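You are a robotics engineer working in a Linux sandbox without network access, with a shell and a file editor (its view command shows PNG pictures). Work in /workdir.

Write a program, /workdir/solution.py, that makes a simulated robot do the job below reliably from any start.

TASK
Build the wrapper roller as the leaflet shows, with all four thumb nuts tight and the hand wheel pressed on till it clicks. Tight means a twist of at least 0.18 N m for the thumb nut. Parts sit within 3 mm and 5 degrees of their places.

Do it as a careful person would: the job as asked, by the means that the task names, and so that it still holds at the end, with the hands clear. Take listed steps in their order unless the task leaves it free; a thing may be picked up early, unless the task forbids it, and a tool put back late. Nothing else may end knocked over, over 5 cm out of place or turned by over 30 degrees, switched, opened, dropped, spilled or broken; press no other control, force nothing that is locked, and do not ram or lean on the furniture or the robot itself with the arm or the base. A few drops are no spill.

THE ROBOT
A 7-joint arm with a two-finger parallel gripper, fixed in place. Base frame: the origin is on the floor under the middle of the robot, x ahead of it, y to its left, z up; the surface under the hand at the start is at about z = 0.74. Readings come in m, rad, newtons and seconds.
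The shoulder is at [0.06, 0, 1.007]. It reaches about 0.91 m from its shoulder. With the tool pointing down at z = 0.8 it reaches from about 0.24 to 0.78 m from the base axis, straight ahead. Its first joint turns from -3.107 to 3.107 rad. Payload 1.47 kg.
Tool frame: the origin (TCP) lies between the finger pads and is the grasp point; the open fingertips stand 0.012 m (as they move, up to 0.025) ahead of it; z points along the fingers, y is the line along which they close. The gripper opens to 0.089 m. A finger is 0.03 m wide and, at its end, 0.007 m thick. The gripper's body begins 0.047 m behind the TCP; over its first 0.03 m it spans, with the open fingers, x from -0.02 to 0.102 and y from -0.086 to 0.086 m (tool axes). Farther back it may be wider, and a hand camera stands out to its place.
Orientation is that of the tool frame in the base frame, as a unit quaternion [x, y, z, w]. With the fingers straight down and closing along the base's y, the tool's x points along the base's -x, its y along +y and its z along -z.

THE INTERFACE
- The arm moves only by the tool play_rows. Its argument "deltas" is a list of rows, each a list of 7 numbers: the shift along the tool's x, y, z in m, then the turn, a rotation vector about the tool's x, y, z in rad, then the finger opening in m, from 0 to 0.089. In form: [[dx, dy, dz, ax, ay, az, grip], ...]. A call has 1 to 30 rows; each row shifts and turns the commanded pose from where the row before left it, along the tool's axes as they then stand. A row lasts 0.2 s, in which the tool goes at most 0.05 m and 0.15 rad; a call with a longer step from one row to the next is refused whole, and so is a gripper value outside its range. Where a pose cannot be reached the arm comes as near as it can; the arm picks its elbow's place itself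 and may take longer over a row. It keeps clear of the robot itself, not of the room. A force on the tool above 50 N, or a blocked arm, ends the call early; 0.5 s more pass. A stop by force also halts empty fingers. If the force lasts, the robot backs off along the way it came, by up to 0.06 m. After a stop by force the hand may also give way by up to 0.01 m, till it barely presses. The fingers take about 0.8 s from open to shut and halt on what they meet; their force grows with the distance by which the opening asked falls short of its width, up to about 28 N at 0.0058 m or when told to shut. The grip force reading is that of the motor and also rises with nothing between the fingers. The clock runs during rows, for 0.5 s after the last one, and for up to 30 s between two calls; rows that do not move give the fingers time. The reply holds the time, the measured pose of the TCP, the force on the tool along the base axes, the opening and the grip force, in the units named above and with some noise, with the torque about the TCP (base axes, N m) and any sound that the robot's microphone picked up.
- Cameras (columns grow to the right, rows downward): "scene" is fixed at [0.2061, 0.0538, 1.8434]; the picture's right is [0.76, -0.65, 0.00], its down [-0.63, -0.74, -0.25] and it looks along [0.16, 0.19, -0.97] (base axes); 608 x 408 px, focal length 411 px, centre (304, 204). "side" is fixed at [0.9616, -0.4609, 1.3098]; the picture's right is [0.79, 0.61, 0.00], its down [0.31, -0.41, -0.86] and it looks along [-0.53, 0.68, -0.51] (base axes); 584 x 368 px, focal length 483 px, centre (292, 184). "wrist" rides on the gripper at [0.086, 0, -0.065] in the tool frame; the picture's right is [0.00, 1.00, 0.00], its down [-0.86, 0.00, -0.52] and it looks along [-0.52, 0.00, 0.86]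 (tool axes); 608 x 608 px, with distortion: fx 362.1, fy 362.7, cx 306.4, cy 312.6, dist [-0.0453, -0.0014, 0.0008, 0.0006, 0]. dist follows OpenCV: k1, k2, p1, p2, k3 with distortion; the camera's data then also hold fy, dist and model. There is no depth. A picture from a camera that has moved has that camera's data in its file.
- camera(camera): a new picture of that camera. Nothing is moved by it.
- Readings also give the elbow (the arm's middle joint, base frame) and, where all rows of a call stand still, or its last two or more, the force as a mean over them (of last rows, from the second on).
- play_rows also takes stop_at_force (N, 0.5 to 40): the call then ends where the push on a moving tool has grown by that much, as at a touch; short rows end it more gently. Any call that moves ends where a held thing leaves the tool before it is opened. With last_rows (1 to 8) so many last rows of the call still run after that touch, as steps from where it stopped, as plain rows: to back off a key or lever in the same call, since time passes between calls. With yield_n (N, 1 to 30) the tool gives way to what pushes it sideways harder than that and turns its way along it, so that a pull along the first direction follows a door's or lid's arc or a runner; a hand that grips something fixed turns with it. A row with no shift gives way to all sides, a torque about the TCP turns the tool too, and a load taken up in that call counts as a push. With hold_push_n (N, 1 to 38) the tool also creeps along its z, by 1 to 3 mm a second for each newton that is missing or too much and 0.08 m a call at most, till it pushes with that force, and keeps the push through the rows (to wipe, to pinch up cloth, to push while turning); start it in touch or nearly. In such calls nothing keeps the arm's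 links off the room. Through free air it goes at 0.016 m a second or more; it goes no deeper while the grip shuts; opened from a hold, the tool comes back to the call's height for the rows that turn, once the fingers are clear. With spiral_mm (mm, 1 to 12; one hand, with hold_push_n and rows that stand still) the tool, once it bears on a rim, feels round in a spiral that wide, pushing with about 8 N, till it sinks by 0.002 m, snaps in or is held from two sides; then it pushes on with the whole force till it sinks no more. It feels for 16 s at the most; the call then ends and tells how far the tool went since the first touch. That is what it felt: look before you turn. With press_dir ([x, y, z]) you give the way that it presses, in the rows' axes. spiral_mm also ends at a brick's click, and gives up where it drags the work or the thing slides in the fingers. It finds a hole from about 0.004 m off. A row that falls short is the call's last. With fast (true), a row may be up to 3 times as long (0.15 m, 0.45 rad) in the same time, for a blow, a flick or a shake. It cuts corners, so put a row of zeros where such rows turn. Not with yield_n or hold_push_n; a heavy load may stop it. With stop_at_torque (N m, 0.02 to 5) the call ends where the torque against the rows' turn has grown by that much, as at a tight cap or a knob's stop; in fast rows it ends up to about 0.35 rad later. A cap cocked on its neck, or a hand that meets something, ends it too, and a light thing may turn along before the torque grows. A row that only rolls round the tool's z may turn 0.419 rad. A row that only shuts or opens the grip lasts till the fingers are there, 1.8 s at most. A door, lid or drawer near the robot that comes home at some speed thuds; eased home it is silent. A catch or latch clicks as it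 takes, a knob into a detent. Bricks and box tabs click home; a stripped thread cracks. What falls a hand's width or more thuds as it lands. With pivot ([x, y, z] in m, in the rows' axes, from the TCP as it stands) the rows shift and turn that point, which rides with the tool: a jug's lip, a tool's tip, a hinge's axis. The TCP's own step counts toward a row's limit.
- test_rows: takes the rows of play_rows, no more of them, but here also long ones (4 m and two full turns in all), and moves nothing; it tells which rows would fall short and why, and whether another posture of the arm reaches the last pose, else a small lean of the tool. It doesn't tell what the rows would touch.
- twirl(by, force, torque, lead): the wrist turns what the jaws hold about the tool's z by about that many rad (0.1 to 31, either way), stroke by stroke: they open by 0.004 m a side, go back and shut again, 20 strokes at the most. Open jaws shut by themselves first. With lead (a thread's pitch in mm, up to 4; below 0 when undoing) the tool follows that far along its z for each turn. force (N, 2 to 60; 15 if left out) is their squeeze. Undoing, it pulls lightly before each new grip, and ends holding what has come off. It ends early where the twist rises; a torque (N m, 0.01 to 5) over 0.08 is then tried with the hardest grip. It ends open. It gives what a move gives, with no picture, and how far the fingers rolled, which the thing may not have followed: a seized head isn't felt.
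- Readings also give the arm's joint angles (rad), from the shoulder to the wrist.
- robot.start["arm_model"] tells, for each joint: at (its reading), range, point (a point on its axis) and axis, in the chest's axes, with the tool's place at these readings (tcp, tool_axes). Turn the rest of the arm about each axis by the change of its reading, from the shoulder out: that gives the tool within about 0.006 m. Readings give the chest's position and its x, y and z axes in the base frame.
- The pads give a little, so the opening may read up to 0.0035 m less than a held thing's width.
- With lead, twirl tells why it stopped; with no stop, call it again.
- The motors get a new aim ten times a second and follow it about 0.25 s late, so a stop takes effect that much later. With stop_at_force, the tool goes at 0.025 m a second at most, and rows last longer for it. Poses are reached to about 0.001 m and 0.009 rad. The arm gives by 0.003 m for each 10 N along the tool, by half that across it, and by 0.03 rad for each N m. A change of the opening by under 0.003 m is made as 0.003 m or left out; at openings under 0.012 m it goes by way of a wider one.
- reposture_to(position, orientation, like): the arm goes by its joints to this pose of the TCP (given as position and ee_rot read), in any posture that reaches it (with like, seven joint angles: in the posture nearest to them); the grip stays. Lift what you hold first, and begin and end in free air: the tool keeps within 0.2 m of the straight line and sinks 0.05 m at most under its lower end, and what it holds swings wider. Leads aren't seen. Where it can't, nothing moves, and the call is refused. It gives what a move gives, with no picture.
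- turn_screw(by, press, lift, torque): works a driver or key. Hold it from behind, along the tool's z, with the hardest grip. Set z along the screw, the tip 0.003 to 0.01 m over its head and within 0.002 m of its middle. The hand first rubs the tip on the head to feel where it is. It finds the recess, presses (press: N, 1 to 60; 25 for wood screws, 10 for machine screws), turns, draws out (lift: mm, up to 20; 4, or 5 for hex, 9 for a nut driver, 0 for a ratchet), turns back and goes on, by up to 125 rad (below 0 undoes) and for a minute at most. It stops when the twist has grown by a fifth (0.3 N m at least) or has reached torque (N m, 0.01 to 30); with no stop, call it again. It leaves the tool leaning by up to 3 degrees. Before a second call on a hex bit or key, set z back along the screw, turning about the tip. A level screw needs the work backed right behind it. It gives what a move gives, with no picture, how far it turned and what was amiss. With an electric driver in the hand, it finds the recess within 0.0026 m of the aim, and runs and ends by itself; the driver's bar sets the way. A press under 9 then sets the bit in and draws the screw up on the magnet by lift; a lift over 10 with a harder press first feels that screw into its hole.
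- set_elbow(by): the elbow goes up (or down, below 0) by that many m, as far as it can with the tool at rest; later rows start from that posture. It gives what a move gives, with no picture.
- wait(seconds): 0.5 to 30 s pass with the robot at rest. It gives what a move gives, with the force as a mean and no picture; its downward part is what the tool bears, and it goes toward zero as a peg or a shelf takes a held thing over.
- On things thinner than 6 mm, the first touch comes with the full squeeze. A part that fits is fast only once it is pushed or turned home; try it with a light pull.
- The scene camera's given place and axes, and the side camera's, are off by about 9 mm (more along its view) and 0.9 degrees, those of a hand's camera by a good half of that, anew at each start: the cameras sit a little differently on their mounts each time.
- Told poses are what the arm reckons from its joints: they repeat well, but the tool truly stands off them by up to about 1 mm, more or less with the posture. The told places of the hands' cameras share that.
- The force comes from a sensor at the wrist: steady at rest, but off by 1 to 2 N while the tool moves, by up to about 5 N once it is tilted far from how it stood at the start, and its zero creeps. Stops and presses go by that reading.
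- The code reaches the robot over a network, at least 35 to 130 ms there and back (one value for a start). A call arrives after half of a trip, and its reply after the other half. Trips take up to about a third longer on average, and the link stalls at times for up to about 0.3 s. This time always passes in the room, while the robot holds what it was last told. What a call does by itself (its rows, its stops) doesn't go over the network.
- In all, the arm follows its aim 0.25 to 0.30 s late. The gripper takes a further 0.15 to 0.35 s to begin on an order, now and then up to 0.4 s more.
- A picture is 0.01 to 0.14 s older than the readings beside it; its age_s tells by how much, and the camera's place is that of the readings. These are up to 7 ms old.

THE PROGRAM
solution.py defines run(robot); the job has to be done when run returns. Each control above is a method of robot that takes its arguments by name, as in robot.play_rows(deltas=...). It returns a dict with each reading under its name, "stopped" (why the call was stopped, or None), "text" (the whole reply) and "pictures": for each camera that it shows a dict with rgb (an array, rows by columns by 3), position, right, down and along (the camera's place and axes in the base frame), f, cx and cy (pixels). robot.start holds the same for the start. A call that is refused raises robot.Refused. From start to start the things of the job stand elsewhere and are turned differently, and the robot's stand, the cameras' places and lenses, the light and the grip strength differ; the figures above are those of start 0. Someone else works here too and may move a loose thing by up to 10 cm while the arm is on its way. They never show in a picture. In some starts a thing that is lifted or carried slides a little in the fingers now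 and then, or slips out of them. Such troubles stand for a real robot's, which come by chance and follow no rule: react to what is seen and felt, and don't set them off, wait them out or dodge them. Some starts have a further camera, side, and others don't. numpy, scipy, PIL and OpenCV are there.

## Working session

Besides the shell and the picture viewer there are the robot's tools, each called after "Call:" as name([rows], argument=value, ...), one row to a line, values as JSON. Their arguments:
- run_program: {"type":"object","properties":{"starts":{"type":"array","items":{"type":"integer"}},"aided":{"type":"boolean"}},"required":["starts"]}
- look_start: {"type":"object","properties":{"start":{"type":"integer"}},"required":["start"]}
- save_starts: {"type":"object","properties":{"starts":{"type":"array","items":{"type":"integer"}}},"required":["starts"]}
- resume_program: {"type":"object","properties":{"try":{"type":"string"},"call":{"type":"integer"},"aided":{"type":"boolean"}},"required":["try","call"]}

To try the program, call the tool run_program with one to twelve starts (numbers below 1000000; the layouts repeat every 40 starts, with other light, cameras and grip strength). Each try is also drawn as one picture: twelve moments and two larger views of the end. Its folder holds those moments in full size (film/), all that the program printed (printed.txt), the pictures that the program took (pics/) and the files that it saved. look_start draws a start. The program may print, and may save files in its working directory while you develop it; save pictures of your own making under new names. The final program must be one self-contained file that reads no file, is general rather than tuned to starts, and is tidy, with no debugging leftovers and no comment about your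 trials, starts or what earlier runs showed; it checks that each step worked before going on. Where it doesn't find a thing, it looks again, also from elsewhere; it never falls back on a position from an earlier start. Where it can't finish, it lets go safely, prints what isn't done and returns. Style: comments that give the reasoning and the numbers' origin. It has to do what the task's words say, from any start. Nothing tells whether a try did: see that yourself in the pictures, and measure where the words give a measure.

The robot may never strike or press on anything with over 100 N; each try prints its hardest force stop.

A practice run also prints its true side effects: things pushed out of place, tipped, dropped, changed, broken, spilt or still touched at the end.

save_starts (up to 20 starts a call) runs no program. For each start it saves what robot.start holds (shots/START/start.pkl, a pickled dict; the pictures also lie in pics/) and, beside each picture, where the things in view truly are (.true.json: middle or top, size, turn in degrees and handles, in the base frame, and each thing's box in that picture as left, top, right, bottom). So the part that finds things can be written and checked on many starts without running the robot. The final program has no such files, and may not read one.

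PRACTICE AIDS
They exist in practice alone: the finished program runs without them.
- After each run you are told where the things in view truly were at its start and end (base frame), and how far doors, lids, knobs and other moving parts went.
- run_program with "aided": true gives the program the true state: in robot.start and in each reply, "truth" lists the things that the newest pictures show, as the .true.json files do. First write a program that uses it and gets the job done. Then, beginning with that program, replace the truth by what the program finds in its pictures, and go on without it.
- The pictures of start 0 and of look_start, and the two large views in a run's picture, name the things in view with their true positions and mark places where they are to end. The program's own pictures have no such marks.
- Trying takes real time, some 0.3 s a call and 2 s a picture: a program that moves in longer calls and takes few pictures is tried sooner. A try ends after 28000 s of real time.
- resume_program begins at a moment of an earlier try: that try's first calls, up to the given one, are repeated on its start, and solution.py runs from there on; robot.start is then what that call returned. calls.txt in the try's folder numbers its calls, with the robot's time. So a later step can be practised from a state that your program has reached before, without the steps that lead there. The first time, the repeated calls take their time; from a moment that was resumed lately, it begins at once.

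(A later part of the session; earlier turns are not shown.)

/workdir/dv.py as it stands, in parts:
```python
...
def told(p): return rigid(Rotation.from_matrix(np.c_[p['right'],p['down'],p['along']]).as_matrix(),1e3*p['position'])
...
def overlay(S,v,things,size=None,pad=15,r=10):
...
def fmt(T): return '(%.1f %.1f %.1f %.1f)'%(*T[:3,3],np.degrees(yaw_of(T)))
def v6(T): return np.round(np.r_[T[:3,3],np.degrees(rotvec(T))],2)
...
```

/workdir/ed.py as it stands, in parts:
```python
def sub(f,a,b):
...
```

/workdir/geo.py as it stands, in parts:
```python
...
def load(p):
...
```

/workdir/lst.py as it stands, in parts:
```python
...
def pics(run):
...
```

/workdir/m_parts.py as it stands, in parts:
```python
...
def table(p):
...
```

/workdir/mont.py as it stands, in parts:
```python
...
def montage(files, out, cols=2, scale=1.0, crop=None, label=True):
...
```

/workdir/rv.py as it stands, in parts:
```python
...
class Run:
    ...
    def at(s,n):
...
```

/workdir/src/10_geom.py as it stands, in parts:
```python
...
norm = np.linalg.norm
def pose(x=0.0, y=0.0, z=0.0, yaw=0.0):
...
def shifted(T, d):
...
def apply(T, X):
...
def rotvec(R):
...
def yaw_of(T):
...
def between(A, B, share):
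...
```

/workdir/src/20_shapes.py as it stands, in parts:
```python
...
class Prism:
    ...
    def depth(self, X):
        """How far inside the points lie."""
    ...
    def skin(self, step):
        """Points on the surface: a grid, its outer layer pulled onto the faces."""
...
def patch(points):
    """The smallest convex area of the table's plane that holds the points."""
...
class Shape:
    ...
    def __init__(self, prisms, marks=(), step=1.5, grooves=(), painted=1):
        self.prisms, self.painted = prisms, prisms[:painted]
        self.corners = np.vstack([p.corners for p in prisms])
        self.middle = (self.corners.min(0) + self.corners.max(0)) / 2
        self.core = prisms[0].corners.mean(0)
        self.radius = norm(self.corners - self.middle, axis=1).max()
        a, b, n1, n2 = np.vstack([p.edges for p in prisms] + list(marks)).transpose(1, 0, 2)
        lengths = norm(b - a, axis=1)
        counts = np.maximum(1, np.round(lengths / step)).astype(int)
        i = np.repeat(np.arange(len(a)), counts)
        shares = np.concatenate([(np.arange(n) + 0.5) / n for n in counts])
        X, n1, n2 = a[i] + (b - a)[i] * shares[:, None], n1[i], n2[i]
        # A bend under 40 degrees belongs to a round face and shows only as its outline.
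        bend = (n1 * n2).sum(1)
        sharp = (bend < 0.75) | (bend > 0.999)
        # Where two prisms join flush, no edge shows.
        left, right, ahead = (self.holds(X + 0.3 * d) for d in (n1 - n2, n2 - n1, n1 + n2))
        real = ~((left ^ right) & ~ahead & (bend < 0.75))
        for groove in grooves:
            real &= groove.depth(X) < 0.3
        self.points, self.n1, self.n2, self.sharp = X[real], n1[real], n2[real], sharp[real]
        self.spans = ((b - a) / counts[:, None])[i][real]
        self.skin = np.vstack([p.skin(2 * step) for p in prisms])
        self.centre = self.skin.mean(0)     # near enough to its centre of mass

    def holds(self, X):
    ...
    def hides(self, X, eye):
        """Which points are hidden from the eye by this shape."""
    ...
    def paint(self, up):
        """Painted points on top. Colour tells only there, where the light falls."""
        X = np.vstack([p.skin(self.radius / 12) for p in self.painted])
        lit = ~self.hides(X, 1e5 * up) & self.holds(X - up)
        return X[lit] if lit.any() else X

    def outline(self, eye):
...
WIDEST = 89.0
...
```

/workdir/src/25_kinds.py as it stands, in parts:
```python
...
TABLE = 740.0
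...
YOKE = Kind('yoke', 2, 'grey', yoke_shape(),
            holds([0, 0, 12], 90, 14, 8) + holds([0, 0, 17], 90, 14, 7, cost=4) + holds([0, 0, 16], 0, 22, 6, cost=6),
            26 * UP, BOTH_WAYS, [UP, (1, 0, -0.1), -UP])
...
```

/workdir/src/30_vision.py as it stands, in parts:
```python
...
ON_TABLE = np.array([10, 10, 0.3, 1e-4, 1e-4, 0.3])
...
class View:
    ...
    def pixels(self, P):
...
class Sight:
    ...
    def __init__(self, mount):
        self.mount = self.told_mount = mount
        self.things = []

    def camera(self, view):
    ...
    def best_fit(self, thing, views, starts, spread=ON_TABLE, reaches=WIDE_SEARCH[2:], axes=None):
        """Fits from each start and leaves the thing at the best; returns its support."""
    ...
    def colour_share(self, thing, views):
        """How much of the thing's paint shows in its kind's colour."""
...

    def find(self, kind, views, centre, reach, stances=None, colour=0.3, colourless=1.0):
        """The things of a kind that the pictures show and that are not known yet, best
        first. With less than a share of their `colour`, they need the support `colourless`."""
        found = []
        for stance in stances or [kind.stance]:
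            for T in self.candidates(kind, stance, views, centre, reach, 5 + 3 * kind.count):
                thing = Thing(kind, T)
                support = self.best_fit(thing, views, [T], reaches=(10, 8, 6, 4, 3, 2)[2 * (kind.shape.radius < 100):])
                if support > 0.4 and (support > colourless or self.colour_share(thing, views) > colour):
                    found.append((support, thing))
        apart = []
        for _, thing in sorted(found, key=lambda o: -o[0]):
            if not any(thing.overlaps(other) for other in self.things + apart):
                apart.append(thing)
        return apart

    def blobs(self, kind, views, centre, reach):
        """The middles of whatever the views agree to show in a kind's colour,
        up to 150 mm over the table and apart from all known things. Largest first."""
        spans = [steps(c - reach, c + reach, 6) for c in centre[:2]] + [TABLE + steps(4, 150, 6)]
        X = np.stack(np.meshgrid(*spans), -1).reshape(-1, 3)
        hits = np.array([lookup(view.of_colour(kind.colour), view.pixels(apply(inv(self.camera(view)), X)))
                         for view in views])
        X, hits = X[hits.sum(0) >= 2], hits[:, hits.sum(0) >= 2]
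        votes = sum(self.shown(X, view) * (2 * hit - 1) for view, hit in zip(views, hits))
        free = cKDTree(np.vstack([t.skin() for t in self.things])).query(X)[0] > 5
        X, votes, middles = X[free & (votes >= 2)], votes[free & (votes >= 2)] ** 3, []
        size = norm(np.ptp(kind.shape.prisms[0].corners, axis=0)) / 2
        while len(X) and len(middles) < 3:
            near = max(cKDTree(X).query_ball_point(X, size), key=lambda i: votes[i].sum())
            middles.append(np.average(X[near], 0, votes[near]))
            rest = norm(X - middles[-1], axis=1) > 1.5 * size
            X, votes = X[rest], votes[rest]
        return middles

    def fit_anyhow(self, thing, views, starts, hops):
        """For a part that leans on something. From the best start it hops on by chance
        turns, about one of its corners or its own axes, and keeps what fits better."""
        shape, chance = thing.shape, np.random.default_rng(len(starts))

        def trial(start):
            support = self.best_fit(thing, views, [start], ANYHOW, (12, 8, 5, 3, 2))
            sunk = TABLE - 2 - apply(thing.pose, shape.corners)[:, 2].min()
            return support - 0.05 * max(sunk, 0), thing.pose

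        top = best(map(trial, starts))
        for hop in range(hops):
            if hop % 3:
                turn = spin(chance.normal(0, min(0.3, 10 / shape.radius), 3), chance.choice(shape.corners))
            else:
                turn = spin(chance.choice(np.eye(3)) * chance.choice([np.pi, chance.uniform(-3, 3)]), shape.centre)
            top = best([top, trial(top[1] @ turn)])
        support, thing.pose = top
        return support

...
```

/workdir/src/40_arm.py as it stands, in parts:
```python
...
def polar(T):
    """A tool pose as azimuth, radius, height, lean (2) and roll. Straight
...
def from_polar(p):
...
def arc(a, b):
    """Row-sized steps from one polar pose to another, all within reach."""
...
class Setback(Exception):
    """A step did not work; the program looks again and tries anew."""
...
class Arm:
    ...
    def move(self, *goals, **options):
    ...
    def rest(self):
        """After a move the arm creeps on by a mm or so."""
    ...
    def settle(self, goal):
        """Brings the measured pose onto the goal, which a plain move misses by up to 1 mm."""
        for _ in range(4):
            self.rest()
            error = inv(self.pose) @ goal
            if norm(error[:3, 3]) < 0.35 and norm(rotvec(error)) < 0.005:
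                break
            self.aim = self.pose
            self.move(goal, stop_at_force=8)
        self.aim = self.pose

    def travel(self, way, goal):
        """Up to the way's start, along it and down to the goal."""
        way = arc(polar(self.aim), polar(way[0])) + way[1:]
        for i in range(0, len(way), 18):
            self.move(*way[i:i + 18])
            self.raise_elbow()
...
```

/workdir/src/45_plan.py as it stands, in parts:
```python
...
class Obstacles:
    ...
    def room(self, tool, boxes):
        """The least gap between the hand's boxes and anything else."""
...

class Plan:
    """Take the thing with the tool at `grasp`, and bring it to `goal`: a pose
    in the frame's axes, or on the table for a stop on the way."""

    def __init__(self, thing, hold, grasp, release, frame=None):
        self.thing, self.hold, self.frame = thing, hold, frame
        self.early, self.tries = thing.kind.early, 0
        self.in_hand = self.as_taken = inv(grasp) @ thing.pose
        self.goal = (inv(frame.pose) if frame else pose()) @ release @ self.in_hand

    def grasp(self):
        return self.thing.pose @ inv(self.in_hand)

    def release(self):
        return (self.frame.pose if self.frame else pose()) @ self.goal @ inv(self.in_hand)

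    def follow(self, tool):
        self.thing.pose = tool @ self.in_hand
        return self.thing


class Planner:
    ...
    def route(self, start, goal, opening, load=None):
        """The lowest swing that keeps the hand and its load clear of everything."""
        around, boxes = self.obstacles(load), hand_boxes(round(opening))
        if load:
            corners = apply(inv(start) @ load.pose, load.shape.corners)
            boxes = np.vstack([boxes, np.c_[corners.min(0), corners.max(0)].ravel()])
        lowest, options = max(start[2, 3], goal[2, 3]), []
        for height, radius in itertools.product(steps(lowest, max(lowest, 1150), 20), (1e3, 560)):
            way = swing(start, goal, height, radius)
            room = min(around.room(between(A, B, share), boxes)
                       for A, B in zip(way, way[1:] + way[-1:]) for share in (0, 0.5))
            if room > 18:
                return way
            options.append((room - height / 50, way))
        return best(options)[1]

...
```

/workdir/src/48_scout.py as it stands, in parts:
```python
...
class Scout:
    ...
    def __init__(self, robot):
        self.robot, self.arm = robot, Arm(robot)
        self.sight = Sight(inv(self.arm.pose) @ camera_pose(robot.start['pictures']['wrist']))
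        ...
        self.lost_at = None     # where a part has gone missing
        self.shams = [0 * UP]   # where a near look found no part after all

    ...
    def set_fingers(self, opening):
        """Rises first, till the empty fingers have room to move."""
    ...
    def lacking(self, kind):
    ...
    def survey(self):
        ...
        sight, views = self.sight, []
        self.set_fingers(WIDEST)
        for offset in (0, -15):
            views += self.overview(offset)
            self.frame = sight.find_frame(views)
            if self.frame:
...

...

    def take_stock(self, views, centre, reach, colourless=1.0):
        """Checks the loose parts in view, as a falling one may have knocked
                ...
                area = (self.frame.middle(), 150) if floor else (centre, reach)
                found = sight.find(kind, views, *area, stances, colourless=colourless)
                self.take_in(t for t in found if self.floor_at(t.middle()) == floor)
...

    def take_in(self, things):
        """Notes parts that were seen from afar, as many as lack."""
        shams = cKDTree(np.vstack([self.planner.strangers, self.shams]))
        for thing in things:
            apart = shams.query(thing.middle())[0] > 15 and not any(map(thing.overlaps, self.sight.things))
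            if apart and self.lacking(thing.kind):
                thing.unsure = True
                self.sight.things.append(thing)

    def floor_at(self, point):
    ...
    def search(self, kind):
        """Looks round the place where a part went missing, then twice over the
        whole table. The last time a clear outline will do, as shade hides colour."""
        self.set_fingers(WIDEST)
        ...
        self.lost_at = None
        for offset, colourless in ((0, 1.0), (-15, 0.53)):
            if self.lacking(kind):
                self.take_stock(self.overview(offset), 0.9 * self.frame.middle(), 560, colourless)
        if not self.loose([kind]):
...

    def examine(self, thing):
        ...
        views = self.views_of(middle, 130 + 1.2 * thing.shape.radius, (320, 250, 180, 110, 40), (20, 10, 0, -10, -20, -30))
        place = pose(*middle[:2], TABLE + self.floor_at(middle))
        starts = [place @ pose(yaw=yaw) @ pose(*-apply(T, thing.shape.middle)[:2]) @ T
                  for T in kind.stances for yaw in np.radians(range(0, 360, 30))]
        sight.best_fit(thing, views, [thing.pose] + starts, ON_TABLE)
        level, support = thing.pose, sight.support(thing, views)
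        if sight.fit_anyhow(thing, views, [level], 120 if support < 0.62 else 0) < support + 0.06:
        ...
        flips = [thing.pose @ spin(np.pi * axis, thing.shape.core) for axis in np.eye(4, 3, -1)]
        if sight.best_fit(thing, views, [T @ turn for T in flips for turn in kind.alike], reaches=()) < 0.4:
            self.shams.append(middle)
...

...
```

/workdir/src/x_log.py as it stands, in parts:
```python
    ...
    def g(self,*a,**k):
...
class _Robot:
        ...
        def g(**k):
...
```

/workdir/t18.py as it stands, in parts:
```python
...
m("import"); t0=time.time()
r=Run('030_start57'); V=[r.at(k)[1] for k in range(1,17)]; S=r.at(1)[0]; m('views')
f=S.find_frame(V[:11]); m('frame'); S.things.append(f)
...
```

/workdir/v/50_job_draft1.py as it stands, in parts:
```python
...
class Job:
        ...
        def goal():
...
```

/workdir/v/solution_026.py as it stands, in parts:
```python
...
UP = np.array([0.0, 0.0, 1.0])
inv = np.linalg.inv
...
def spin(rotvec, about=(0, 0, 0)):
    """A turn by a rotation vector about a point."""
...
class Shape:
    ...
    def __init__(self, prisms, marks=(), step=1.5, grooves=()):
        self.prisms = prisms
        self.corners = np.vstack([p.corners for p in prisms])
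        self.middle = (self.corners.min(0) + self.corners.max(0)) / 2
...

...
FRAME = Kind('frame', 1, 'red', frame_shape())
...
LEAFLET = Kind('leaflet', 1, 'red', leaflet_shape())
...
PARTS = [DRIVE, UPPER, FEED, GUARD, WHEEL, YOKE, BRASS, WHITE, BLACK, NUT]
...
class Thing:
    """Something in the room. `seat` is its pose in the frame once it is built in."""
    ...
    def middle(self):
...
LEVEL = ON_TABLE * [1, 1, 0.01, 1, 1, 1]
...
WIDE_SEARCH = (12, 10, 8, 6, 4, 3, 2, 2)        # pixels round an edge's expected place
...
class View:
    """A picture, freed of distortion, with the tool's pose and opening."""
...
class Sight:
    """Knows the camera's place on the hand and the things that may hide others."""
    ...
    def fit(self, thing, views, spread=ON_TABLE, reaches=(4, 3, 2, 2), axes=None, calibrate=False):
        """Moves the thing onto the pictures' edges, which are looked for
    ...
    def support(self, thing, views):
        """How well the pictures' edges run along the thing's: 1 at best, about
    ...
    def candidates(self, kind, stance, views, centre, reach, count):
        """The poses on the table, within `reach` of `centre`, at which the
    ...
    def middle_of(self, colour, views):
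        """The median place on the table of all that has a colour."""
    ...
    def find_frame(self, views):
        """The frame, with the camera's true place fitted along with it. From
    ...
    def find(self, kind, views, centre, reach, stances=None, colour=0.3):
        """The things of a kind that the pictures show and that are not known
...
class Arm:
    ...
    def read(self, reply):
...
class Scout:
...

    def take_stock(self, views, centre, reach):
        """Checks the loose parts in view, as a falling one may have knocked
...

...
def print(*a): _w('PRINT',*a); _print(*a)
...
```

```bash
cd /workdir && export OMP_NUM_THREADS=1 OPENBLAS_NUM_THREADS=1 && cat geo.py | head -20; cat > t19.py <<'E'
"replay a survey's calibration: run [source]"
from rv import *
if len(sys.argv)>2: exec(open(sys.argv[2]).read().split('import time as _time')[0])
told0=Run('030_start53').st[0]['told']
d='runs/'+sys.argv[1]; pics=sorted(glob.glob(d+'/pics/*_wrist.png'),key=lambda f:int(f.split('/')[-1].split('_')[0]))[1:17]
V=[]
for f in pics:
    p=load(f); V.append(View(p,told(p)@inv(told0),89))
S=Sight(told0); t0=time.time()
for T in S.candidates(FRAME, FRAME.stance, V[:11], S.middle_of('red', V[:11]), 250, 2):
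    for turn in (0,np.pi):
        f,S.mount=Thing(FRAME,T@spin(turn*UP,FRAME.shape.middle)),S.told_mount; a=fmt(f.pose)
        S.fit(f,V[:11],LEVEL,WIDE_SEARCH,calibrate=True); print(a,fmt(f.pose),'%.2f'%S.support(f,V[:11]),v6(inv(told0)@S.mount))
f=S.find_frame(V[:11]); S.things.append(f)
S.fit(f,V,LEVEL,WIDE_SEARCH[1:],calibrate=True); print(fmt(f.pose),v6(inv(told0)@S.mount),[round(float(S.support(f,[v])),2) for v in V],'%.0fs'%(time.time()-t0))
print({k:v for k,v in p.items() if k in('f','fy','cx','cy','dist')})
montage([overlay(S,V[i],[f]) for i in (2,8,12,14)],'v/a.png',2,1.0)
E
python3 t19.py 032_start90; python3 t19.py 032_start91 v/solution_026.py;  python3 t19.py 032_start91
```

```text
import json, numpy as np, cv2
def load(p):
    p=p.replace('.png','')
    c=json.load(open(p+'.json'))
    for k in ('position','right','down','along'): c[k]=np.array(c[k],float)
    c['rgb']=cv2.imread(p+'.png')[:,:,::-1].copy()
    return c
def ray(c,uv):
    uv=np.atleast_2d(np.array(uv,float))
    K=np.array([[c['f'],0,c['cx']],[0,c.get('fy',c['f']),c['cy']],[0,0,1]])
    n=cv2.undistortPoints(uv[:,None],K,np.array(c.get('dist',[0]*5),float))[:,0]
    return n[:,:1]*c['right']+n[:,1:]*c['down']+c['along']
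def onz(c,uv,z):
    d=ray(c,uv); return c['position']+d*((z-c['position'][2])/d[:,2:])
def proj(c,P):
    P=np.atleast_2d(P)-c['position']
    z=P@c['along']; x=P@c['right']/z; y=P@c['down']/z
    k1,k2,p1,p2,k3=c.get('dist',[0]*5); r=x*x+y*y; s=1+r*(k1+r*(k2+r*k3))
    return np.stack([c['cx']+c['f']*(x*s+2*p1*x*y+p2*(r+2*x*x)),c['cy']+c.get('fy',c['f'])*(y*s+p1*(r+2*y*y)+2*p2*x*y)],-1)
def tri(cs,uvs):
(625.6 303.4 740.0 132.5) (623.8 310.6 740.0 134.3) 0.74 [-1.47  4.74  2.91  0.42  0.08 -0.64]
(626.5 277.0 740.0 -47.5) (617.1 277.6 740.0 -45.6) 0.35 [-2.34 -5.22  4.3  -0.72  0.53 -0.46]
(574.6 309.4 740.0 -44.8) (583.2 312.4 740.0 -45.5) 0.27 [ 3.22  0.51 -4.76 -0.8  -0.51  1.03]
(572.5 335.7 740.0 135.2) (576.7 338.1 740.0 135.0) 0.19 [ 0.32  2.69 -7.77  0.14  0.27 -1.14]
(624.1 312.2 740.0 134.3) [-1.47  5.56  4.1   0.36 -0.03 -0.63] [0.66, 0.66, 0.66, 0.66, 0.66, 0.82, 0.81, 0.81, 0.81, 0.82, 0.81, 0.81, 0.81, 0.81, 0.81, 0.81] 24s
{'f': 362.1, 'cx': 306.4, 'cy': 312.6, 'fy': 362.7, 'dist': [-0.0453, -0.0014, 0.0008, 0.0006, 0]}
(509.5 352.4 740.0 -44.8) (512.2 353.0 740.0 -45.1) 0.75 [ 1.35  1.42  2.89 -0.02 -0.44  0.57]
(507.4 378.7 740.0 135.2) (516.3 374.3 740.0 136.1) 0.31 [ 3.09  3.75  0.63  1.1  -1.14  0.11]
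(488.5 331.4 740.0 -51.9) (501.1 330.7 740.0 -51.2) 0.31 [ 5.18  0.9  -3.33  0.3  -0.91  1.81]
(489.7 357.7 740.0 128.1) (508.2 352.4 740.0 131.9) 0.25 [ 5.67  5.59 -6.14  1.86 -1.7   0.37]
(512.9 355.0 740.0 -45.1) [ 1.04  2.37  4.15 -0.06 -0.55  0.51] [0.76, 0.76, 0.75, 0.75, 0.76, 0.73, 0.72, 0.73, 0.73, 0.73, 0.72, 0.74, 0.74, 0.73, 0.74, 0.73] 30s
{'f': 362.1, 'cx': 306.4, 'cy': 312.6, 'fy': 362.7, 'dist': [-0.0453, -0.0014, 0.0008, 0.0006, 0]}
(508.3 349.5 740.0 -44.8) (511.8 352.4 740.0 -45.1) 0.75 [ 1.74  1.17  2.54 -0.01 -0.42  0.57]
(506.2 375.8 740.0 135.2) (517.1 373.3 740.0 135.9) 0.31 [ 3.72  3.05  0.37  1.17 -1.25 -0.02]
(490.3 331.5 740.0 -51.9) (506.0 332.2 740.0 -49.7) 0.35 [ 5.34  3.3  -6.83  0.99 -1.11  0.93]
(491.5 357.9 740.0 128.1) (508.3 353.0 740.0 132.3) 0.27 [ 5.15  5.08 -6.1   1.81 -1.54  0.42]
(507.0 347.3 740.0 135.5) [-2.17  6.73 -3.45  1.17  1.15  1.09] [0.55, 0.56, 0.56, 0.56, 0.56, 0.43, 0.43, 0.44, 0.46, 0.45, 0.44, 0.45, 0.44, 0.44, 0.45, 0.46] 27s
{'f': 362.1, 'cx': 306.4, 'cy': 312.6, 'fy': 362.7, 'dist': [-0.0453, -0.0014, 0.0008, 0.0006, 0]}
```

View /workdir/v/a.png

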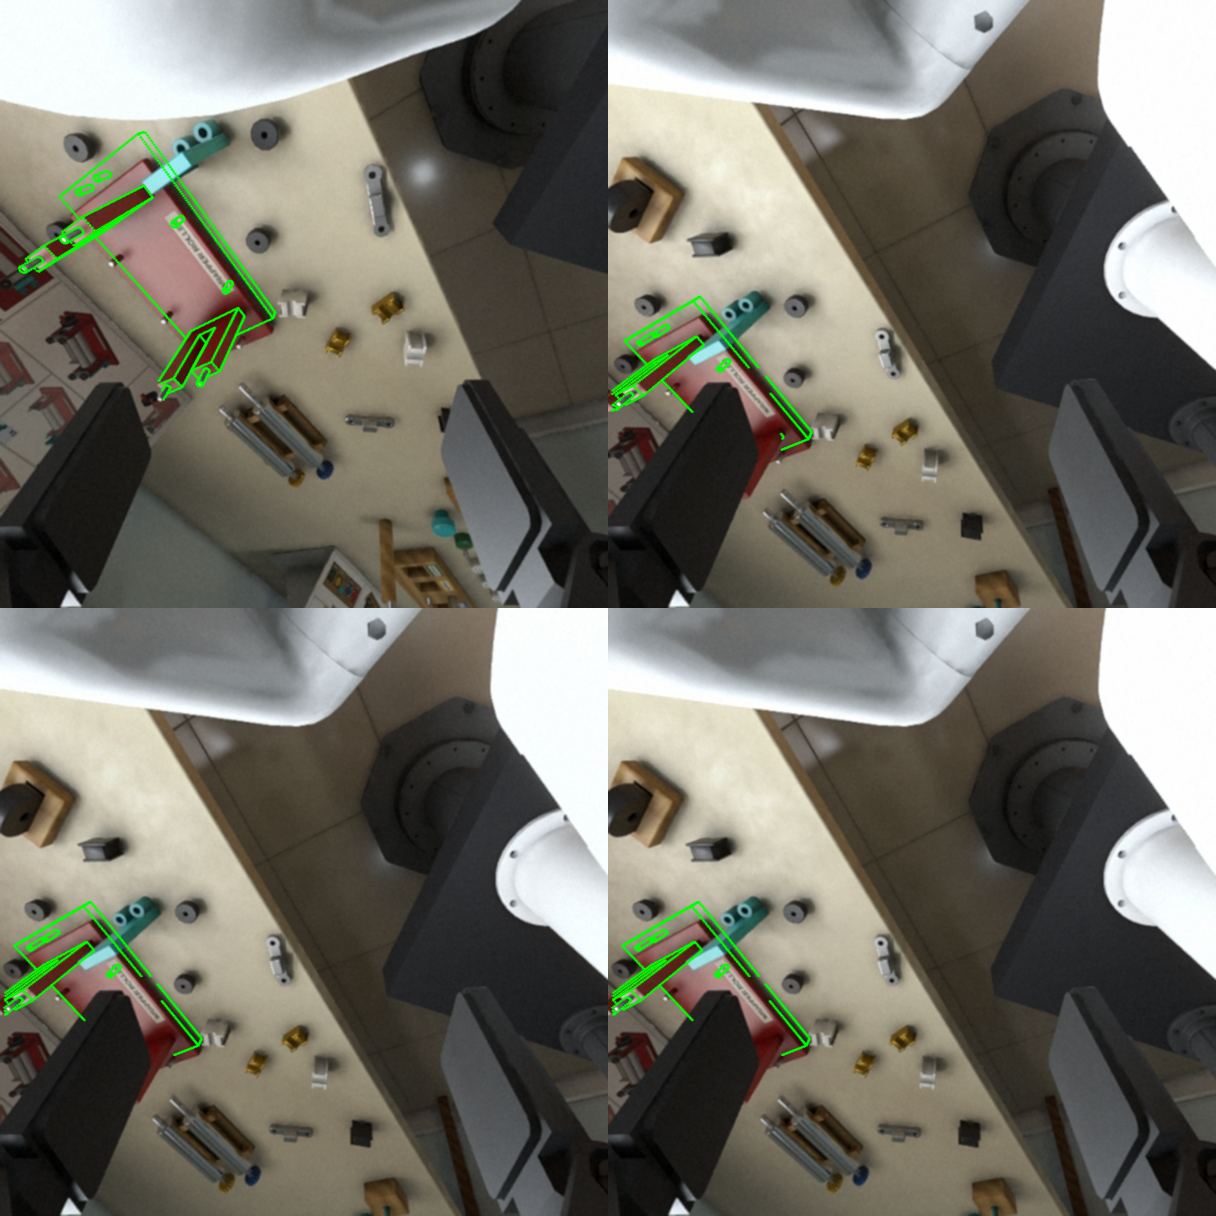

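```bash
cd /workdir && ls runs/032_start91/pics | head -50 | tr '\n' ' '; echo; head -30 runs/032_start91/calls.txt | tr '\n' ';'; echo; python3 - <<'E'
import glob,json,pickle,numpy as np
for d in ('032_start91','032_start90','032_start92'):
    f=sorted(glob.glob('runs/%s/pics/*_wrist.json'%d),key=lambda f:int(f.split('/')[-1].split('_')[0]))
    print(d,len(f),[(x.split('/')[-1][:4],np.round(1e3*np.array(json.load(open(x))['position'])).astype(int).tolist()) for x in f[:18]])
st=pickle.load(open('runs/032_start91/states.pkl','rb'))
print([(x['pic'],x['call'],x['tool'][:3,3].round().tolist()) for x in st[:18]])
E
```

```text
000_scene.json 000_scene.png 000_side.json 000_side.png 000_wrist.json 000_wrist.png 010_wrist.json 010_wrist.png 018_wrist.json 018_wrist.png 024_wrist.json 024_wrist.png 029_wrist.json 029_wrist.png 035_wrist.json 035_wrist.png 043_wrist.json 043_wrist.png 048_wrist.json 048_wrist.png 054_wrist.json 054_wrist.png 062_wrist.json 062_wrist.png 069_wrist.json 069_wrist.png 077_wrist.json 077_wrist.png 087_wrist.json 087_wrist.png 095_wrist.json 095_wrist.png 101_wrist.json 101_wrist.png 106_wrist.json 106_wrist.png 112_wrist.json 112_wrist.png 120_wrist.json 120_wrist.png 128_wrist.json 128_wrist.png 133_wrist.json 133_wrist.png 138_wrist.json 138_wrist.png 144_wrist.json 144_wrist.png 149_wrist.json 149_wrist.png 
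1 4.1 s play_rows;2 5.0 s play_rows;3 5.9 s play_rows;4 6.9 s play_rows;5 7.9 s wait;6 8.0 s camera;7 9.3 s play_rows;8 10.2 s play_rows;9 11.1 s play_rows;10 12.1 s wait;11 12.2 s camera;12 13.5 s play_rows;13 14.4 s play_rows;14 15.5 s wait;15 15.6 s camera;16 16.8 s play_rows;17 17.7 s play_rows;18 18.8 s wait;19 18.8 s camera;20 20.0 s play_rows;21 20.9 s play_rows;22 22.0 s wait;23 22.0 s camera;24 23.3 s play_rows;25 25.0 s play_rows;26 25.9 s play_rows;27 26.9 s wait;28 27.2 s camera;29 28.5 s play_rows;30 29.4 s play_rows;
032_start91 95 [('000_', [309, -35, 1126]), ('010_', [363, 105, 1122]), ('018_', [363, 105, 1122]), ('024_', [363, 105, 1122]), ('029_', [363, 105, 1122]), ('035_', [363, 105, 1122]), ('043_', [313, -52, 1132]), ('048_', [313, -52, 1132]), ('054_', [313, -52, 1132]), ('062_', [314, -51, 1132]), ('069_', [314, -50, 1132]), ('077_', [314, -50, 1132]), ('087_', [314, -50, 1132]), ('095_', [314, -50, 1132]), ('101_', [314, -50, 1132]), ('106_', [314, -50, 1132]), ('112_', [314, -50, 1132]), ('120_', [314, -50, 1132])]
032_start90 33 [('000_', [304, -39, 1126]), ('010_', [363, 102, 1121]), ('018_', [363, 102, 1121]), ('024_', [363, 102, 1121]), ('029_', [363, 102, 1121]), ('035_', [363, 102, 1121]), ('043_', [315, -52, 1133]), ('048_', [315, -52, 1133]), ('054_', [315, -52, 1133]), ('062_', [315, -52, 1133]), ('069_', [315, -52, 1133]), ('077_', [315, -51, 1132]), ('086_', [315, -51, 1132]), ('094_', [315, -51, 1132]), ('100_', [315, -51, 1132]), ('105_', [315, -51, 1132]), ('111_', [315, -51, 1132]), ('119_', [315, -51, 1132])]
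032_start92 99 [('000_', [305, 363, 1112]), ('006_', [-12, 414, 1140]), ('011_', [230, 384, 1140]), ('017_', [417, 222, 1140]), ('021_', [480, -15, 1140]), ('027_', [400, -248, 1140]), ('032_', [204, -396, 1140]), ('039_', [661, -23, 1140]), ('045_', [618, 223, 1140]), ('051_', [479, 429, 1140]), ('057_', [267, 562, 1140]), ('063_', [21, 598, 1140]), ('069_', [380, 413, 997]), ('074_', [472, 494, 997]), ('080_', [589, 455, 997]), ('085_', [613, 336, 997]), ('091_', [522, 254, 998]), ('101_', [92, 609, 924])]
[(1, 6, [347.0, 194.0, 1062.0]), (2, 11, [347.0, 194.0, 1062.0]), (3, 15, [347.0, 194.0, 1062.0]), (4, 19, [347.0, 194.0, 1062.0]), (5, 23, [347.0, 194.0, 1062.0]), (6, 28, [296.0, 27.0, 1061.0]), (7, 32, [296.0, 27.0, 1061.0]), (8, 36, [296.0, 27.0, 1061.0]), (9, 41, [297.0, 28.0, 1061.0]), (10, 46, [296.0, 30.0, 1061.0]), (11, 51, [296.0, 30.0, 1061.0]), (12, 58, [296.0, 30.0, 1061.0]), (13, 63, [296.0, 30.0, 1061.0]), (14, 67, [296.0, 30.0, 1061.0]), (15, 71, [296.0, 30.0, 1061.0]), (16, 75, [296.0, 30.0, 1061.0]), (17, 80, [296.0, 30.0, 1061.0]), (18, 85, [296.0, 30.0, 1061.0])]
```

```bash
cd /workdir && export OMP_NUM_THREADS=1 OPENBLAS_NUM_THREADS=1 && python3 - <<'E'
from rv import *
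r=Run('032_start94'); ims=[]
for n in (86,87,88,89,90,91,92,93,94,110,111,112):
    S,v,h,x=r.at(n); c=[553,78,749] if n<100 else [760,314,749]
    uv=v.pixels(apply(inv(S.camera(v)),[c]))[0]; sc=2.0 if n>89 else 3.5
    im=overlay(S,v,[t for t in S.things if t.kind is YOKE and t.seat is None] if n in(90,110) else [],r=8)
    ims.append(cv2.warpAffine(im,np.array([[sc,0,150-sc*uv[0]],[0,sc,150-sc*uv[1]]]),(300,300),flags=cv2.INTER_CUBIC))
montage(ims,'v/a.png',4)
E
```

```text
(no output)
```

View /workdir/v/a.png

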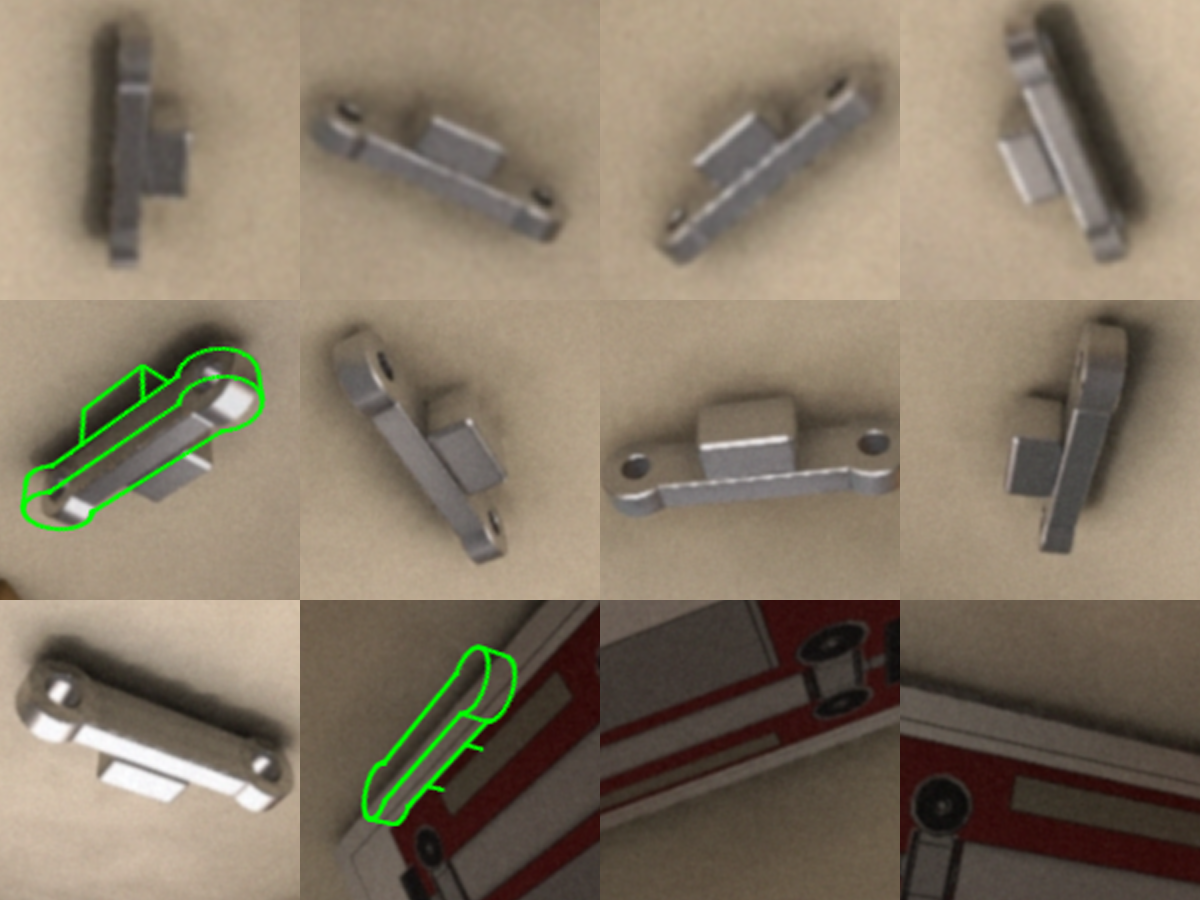

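```bash
cd /workdir && export OMP_NUM_THREADS=1 OPENBLAS_NUM_THREADS=1 && grep -h EXAMINE runs/02[6-9]*/log.txt runs/03*/log.txt | sed -E 's/.*EXAMINE p[0-9]+ ([a-z]+).*\) ([0-9.]+).*/\1 \2/' | sort | awk '{a[$1]=a[$1]" "$2} END{for(k in a) print k,a[k]}'; cat > t20.py <<'E'
from rv import *
if len(sys.argv)>1: exec(open(sys.argv[1]).read().split('import time as _time')[0])
r=Run('030_start57'); t0=time.process_time(); V=[View(load(r.pics[k-1]),r.by[k]['tool'],89) for k in range(1,12)]; S=Sight(r.by[1]['told']); o=[]
def m(s):
    global t0; o.append('%s %.1f'%(s[:5],time.process_time()-t0)); t0=time.process_time()
m('views'); f=S.find_frame(V); m('frame'); S.things.append(f)
S.things+=S.find(LEAFLET,V,1.15*f.middle(),300,colour=0.08)[:1]; m('leaflet')
for k in PARTS: S.things+=S.find(k,V,0.9*f.middle(),560)[:k.count]; m(k.name)
print(o)
E
python3 t20.py v/solution_026.py & python3 t20.py; wait
```

```text
yoke  0.44 0.58 0.58 0.58 0.58 0.58 0.59 0.59 0.59 0.59 0.59 0.60 0.60 0.60 0.60 0.61 0.62 0.62 0.63 0.64 0.64 0.64 0.65 0.65 0.65 0.65 0.66 0.67 0.67 0.67
hand  0.50 0.64 0.70 0.78 0.78 0.78 0.78 0.78 0.79
white  0.38 0.67 0.69 0.69 0.70 0.70 0.70 0.73 0.73 0.74 0.75
drive  0.43 0.54 0.62 0.67 0.70 0.72
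gear  0.73 0.73 0.77 0.80 0.81 0.82 0.82 0.83 0.84 0.85 0.86
upper  0.65 0.70 0.70 0.70 0.73 0.73
thumb  0.65 0.67 0.69 0.71 0.72 0.73 0.74 0.75 0.76 0.76 0.77 0.78 0.78 0.79 0.80 0.81 0.83 0.83
feed  0.67 0.69 0.70 0.70 0.72 0.73 0.73 0.73 0.73 0.73 0.74 0.77 0.78 0.78
black  0.71 0.72 0.73 0.73 0.75 0.76 0.78 0.79 0.79 0.79
brass  0.47 0.51 0.62 0.63 0.65 0.65 0.66 0.67 0.67 0.69 0.70 0.70 0.70 0.71 0.71 0.71 0.72 0.73 0.76
['views 1.5', 'frame 7.9', 'leafl 6.5', 'drive 7.3', 'upper 6.2', 'feed  4.6', 'gear  4.8', 'hand  13.8', 'yoke 8.8', 'brass 5.4', 'white 5.4', 'black 5.1', 'thumb 6.5']
['views 1.5', 'frame 8.8', 'leafl 6.7', 'drive 7.7', 'upper 6.7', 'feed  4.9', 'gear  7.7', 'hand  15.4', 'yoke 9.6', 'brass 7.4', 'white 9.3', 'black 8.6', 'thumb 6.1']
```

```bash
cd /workdir && export OMP_NUM_THREADS=1 OPENBLAS_NUM_THREADS=1 && cat > t16.py <<'E'
from rv import *
r=Run('032_start94')
for a,b,c,R,n in ((86,89,[532,84,740.],230,11),(90,94,[543,79,740.],30,3)):
  got=[r.at(n) for n in range(a,b+1)]; S=got[-1][0]; V=[g[1] for g in got]; kind=YOKE
  S.things=[t for t in S.things if not(t.kind is kind and t.seat is None)]
  for st in kind.stances:
    print('stance',st[2,:3].round(2))
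    for T in S.candidates(kind,st,V,np.array(c),R,n):
        t=Thing(kind,T); m0=t.middle(); s=S.best_fit(t,V,[T],reaches=(6,4,3,2))
        if norm(m0-[553,78,749])<30: print('  ',m0.round(),t.middle().round(),'%.0f %.2f col %.2f'%(np.degrees(yaw_of(t.pose@inv(st))),s,S.colour_share(t,V)))
E
python3 t16.py
```

```text
stance [0. 0. 1.]
   [545.  72. 750.] [545.  72. 750.] 18 0.32 col 0.48
   [542.  80. 750.] [542.  80. 750.] 18 0.28 col 0.63
stance [ 1.   0.  -0.1]
   [553.  80. 749.] [553.  78. 749.] -161 0.45 col 0.69
stance [-0.  0. -1.]
   [548.  73. 750.] [548.  72. 750.] -162 0.32 col 0.67
stance [0. 0. 1.]
   [545.  76. 750.] [545.  77. 750.] -163 0.24 col 0.40
   [537.  70. 750.] [536.  69. 750.] -165 0.14 col 0.18
   [540.  94. 750.] [540.  94. 750.] 16 0.11 col 0.34
stance [ 1.   0.  -0.1]
   [554.  79. 749.] [553.  78. 749.] -162 0.55 col 0.65
   [544.  75. 749.] [543.  75. 749.] 17 0.37 col 0.58
   [539.  94. 749.] [538.  94. 749.] 13 0.15 col 0.50
stance [-0.  0. -1.]
   [547.  79. 750.] [547.  79. 750.] 19 0.16 col 0.55
   [550.  71. 750.] [550.  71. 750.] -168 0.11 col 0.56
   [543.  70. 750.] [543.  69. 750.] -177 0.17 col 0.34
```

```bash
cd /workdir && export OMP_NUM_THREADS=1 OPENBLAS_NUM_THREADS=1 && cat > t16.py <<'E'
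from rv import *
r=Run('032_start94')
got=[r.at(n) for n in range(86,90)]; S=got[-1][0]; V=[g[1] for g in got]; kind=YOKE
t=[t for t in r.at(90)[0].things if t.kind is YOKE and t.seat is None][0]; print(t.middle(),np.degrees(yaw_of(t.pose)),[round(S.support(t,[v]),2) for v in V],S.support(t,V))
for c in ([532,84],[532.5,84.5],[531.6,83.6],[532.3,83.7]):
    print([(t.middle().round().tolist(),t.pose[2,:3].round(1).tolist(),round(float(S.support(t,V)),2)) for t in S.find(kind,V,np.r_[c,740],230,kind.stances)])
t=S.find(kind,V,np.r_[532,84,740],230,kind.stances)[0]
V=[r.at(n)[1] for n in range(90,95)]; print(S.best_fit(t,V,[t.pose]),[round(S.support(t,[v]),2) for v in V])
montage([overlay(S,v,[t],400,r=10) for v in V],'v/a.png',3)
E
python3 t16.py
```

```text
[542.87807513  78.54627761 749.79481778] 16.340086344985718 [np.float64(0.62), np.float64(0.38), np.float64(0.36), np.float64(0.37)] 0.45289194740013816
[([553.0, 78.0, 749.0], [1.0, 0.0, -0.1], 0.45)]
[([553.0, 78.0, 749.0], [1.0, 0.0, -0.1], 0.45)]
[([553.0, 78.0, 749.0], [1.0, 0.0, -0.1], 0.45)]
[([553.0, 78.0, 749.0], [1.0, 0.0, -0.1], 0.45)]
0.5538437994109857 [np.float64(0.42), np.float64(0.44), np.float64(0.62), np.float64(0.51), np.float64(0.68)]
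```

View /workdir/v/a.png

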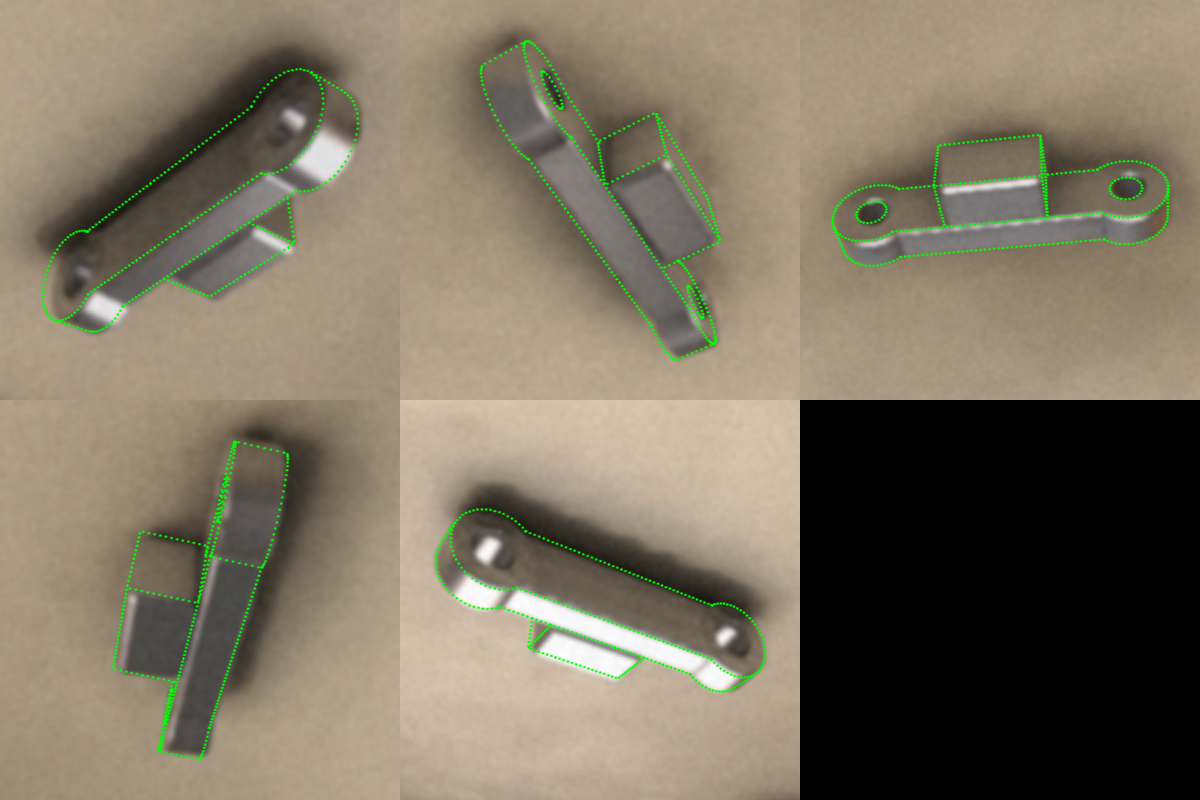

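```bash
cd /workdir && export OMP_NUM_THREADS=1 OPENBLAS_NUM_THREADS=1 && python3 - <<'E'
from ed import sub
# A
sub('40_arm.py','''        for _ in range(4):
            self.rest()
            error = inv(self.pose) @ goal
            if norm(error[:3, 3]) < 0.35 and norm(rotvec(error)) < 0.005:
                break
            self.aim = self.pose
            self.move(goal, stop_at_force=8)
        self.aim = self.pose
''','''        for _ in range(4):
            self.rest()
            self.aim, error = self.pose, inv(self.pose) @ goal
            if norm(error[:3, 3]) < 0.35 and norm(rotvec(error)) < 0.005:
                return
            self.move(goal, stop_at_force=8)
        self.aim = self.pose
        if norm(error[:3, 3]) > 4 or norm(rotvec(error)) > 0.06:
            raise Setback('the arm falls short of a pose')

    def unwind(self):
        """Near half a turn, only the last joint's reading tells which way round the wrist is wound."""
        self.move(self.aim @ spin([0, 0, -0.4 * self.reply['joint angles'][6]]))
''')
sub('48_scout.py','''        self.set_fingers(WIDEST)
        for offset in (0, -15):
            views +=''','''        self.set_fingers(WIDEST)
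        self.arm.unwind()
        for offset in (0, -15):
            views +=''')
# E
sub('30_vision.py','''    def find(self, kind, views, centre, reach, stances=None, colour=0.3, colourless=1.0):
        """The things of a kind that the pictures show and that are not known yet, best
        first. With less than a share of their `colour`, they need the support `colourless`."""
''','''    def find(self, kind, views, centre, reach, stances=None, least=0.4, colour=0.3):
        """The things of a kind that are not known yet and that show with
        a `least` support and a share of their `colour`, best first."""
''')
sub('30_vision.py',"if support > 0.4 and (support > colourless or self.colour_share(thing, views) > colour):","if support > least and self.colour_share(thing, views) > colour:")
sub('48_scout.py','def take_stock(self, views, centre, reach, colourless=1.0):','def take_stock(self, views, centre, reach):')
sub('48_scout.py','stances, colourless=colourless)','stances, least=0.35)')
sub('48_scout.py','''        """Looks round the place where a part went missing, then twice over the
        whole table. The last time a clear outline will do, as shade hides colour."""''','''        """Looks round the place where a part went missing, then twice over the whole table."""''')
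sub('48_scout.py','''        for offset, colourless in ((0, 1.0), (-15, 0.53)):''','''        for offset in (0, -15):''')
sub('48_scout.py',', 560, colourless)',', 560)')
# C
sub('48_scout.py','''        """Notes parts that were seen from afar, as many as lack."""
        shams = cKDTree(np.vstack([self.planner.strangers, self.shams]))
        for thing in things:
            apart = shams.query(thing.middle())[0] > 15 and not any(map(thing.overlaps, self.sight.things))
            if apart and self.lacking(thing.kind):
                thing.unsure = True
                self.sight.things.append(thing)
''','''        """Notes parts that were seen from afar, as many as lack. None counts on the leaflet, among
        the room's other things, far from the work, or where two near looks have found nothing."""
        known, planner = self.sight.things, self.planner
        others = np.vstack([planner.strangers] + [t.skin() for t in known if t.kind is LEAFLET])
        for thing in things:
            middle = thing.middle()
            likely = ((norm(others - middle, axis=1) > 18).all() and planner.patch.depth(middle[None])[0] > -200
                      and sum(norm(sham - middle) < 15 for sham in self.shams) < 2)
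            if likely and self.lacking(thing.kind) and not any(map(thing.overlaps, known)):
                thing.unsure = True
                known.append(thing)
''')
sub('48_scout.py',"self.shams = [0 * UP]   # where","self.shams = []         # where")
# B
sub('48_scout.py','''        place = pose(*middle[:2], TABLE + self.floor_at(middle))
        starts = [place @ pose(yaw=yaw) @ pose(*-apply(T, thing.shape.middle)[:2]) @ T
                  for T in kind.stances for yaw in np.radians(range(0, 360, 30))]
        sight.best_fit(thing, views, [thing.pose] + starts, ON_TABLE)
''','''        starts = [thing.pose]
        for T in [shifted(T, self.floor_at(middle) * UP) for T in kind.stances]:
            starts += sight.candidates(kind, T, views, middle, 20 + thing.shape.radius / 2, 3)
            starts += [pose(*middle[:2], TABLE, yaw) @ pose(*-apply(T, thing.shape.middle)[:2]) @ T
                       for yaw in np.radians(range(0, 360, 30))]
        sight.best_fit(thing, views, starts)
''')
sub('48_scout.py',"for turn in kind.alike], reaches=()) < 0.4:","for turn in kind.alike], reaches=()) < 0.48:")
sub('30_vision.py',"        shape, chance = thing.shape, np.random.default_rng(len(starts))\n","        shape, chance = thing.shape, self.chance\n")
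sub('30_vision.py',"        self.things = []\n","        self.things, self.chance = [], np.random.default_rng(0)\n")
# D
sub('30_vision.py',"near = max(cKDTree(X).query_ball_point(X, size), key=lambda i: votes[i].sum())","near = max((norm(X - x, axis=1) < size for x in X[::len(X) // 500 + 1]), key=lambda i: votes[i].sum())")
# G
sub('20_shapes.py',"        self.prisms, self.painted = prisms, prisms[:painted]\n","        self.prisms = prisms\n")
sub('20_shapes.py',"        self.centre = self.skin.mean(0)","        self.painted = np.vstack([p.skin(self.radius / 12) for p in prisms[:painted]])\n        self.centre = self.skin.mean(0)")
sub('20_shapes.py','''        X = np.vstack([p.skin(self.radius / 12) for p in self.painted])
        lit = ~self.hides(X, 1e5 * up) & self.holds(X - up)
        return X[lit] if lit.any() else X
''','''        X = self.painted[self.holds(self.painted - up) & ~self.holds(self.painted + up)]
        X = X[~self.hides(X, 1e5 * up)]
        return X if len(X) else self.painted
''')
# F
sub('45_plan.py','''            if room > 18:
                return way
''','''            if room > 18:
                return lowered(way, start[2, 3], goal[2, 3], lambda T: around.room(T, boxes) > 22) if load else way
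''')
sub('45_plan.py','''class Plan:
''','''def lowered(way, first, last, clear):
    """A level way, let down as far as it stays clear, but with one hump at most:
    what slips out of a high hand bounces far. It leads from height `first` to `last`."""
    needs, floor = [first], min(first, last) + 15
    for A, B in zip(way, way[1:]):
        drop, tools = 0, [between(A, B, share) for share in (0, 0.5, 1)]
        while A[2, 3] - drop - 10 > floor and all(clear(shifted(T, -(drop + 10) * UP)) for T in tools):
            drop += 10
        needs.append(A[2, 3] - drop)
    needs = np.maximum(needs, needs[1:] + [last])
    heights = np.minimum(np.maximum.accumulate(needs), np.maximum.accumulate(needs[::-1])[::-1])
    corners = [polar(shifted(T, (z - T[2, 3]) * UP)) for T, z in zip(way, heights)]
    return [from_polar(corners[0])] + [T for p, q in zip(corners, corners[1:]) for T in arc(p, q)]


class Plan:
''')
E
cat t6.py | head -50
```

```text
from dv import *
K={k.name:k for k in PARTS+[FRAME,LEAFLET]}
def world(s):
    th,_=pickle.load(open('v/det%d.pkl'%s,'rb')); m,F=pickle.load(open('v/cal%d.pkl'%s,'rb')); S=Sight(m); S.things=[Thing(K[n],T) for n,T in th]; S.things[0].seat=pose()
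    P=Planner(S); parts=[t for t in S.things if t.kind in PARTS]; P.patch=patch(np.vstack([t.skin() for t in parts]))
    for t in parts:
        if t.kind.stand: t.stand=Thing(Kind('stand',1,None,t.kind.stand),t.pose); S.things.append(t.stand)
    return S,P
if __name__=='__main__':
  for s in map(int,sys.argv[1:]):
    S,P=world(s); f=S.things[0]; t0=time.time(); out=[]
    if s==17: f.pose=shifted(f.pose,-36*f.pose[:3,1])
    for k,seat in STEPS:
        c=[t for t in S.things if t.kind is k and t.seat is None]
        if not c: continue
        t=c[0]; tag=''
        for hop in range(2):
            p=P.direct(t,f,seat,5) or (hop==0 and P.relay(t,5)) or P.direct(t,f,seat,1.5) or P.relay(t,1.5)
            if not p: tag+='NONE'; break
            tag+='%s%d/%.0f'%('D' if p.frame else 'R',k.holds.index(p.hold),np.degrees(np.arccos(-(t.pose@inv(p.in_hand))[2,2].clip(-1,1))))
            if p.frame: break
            t.pose=p.goal
        t.seat=seat; t.pose=f.pose@seat; out.append(k.name[:3]+':'+tag.replace('D0/0','.'))
    print(s,'%.0fs'%(time.time()-t0),' '.join(out),flush=True)
```

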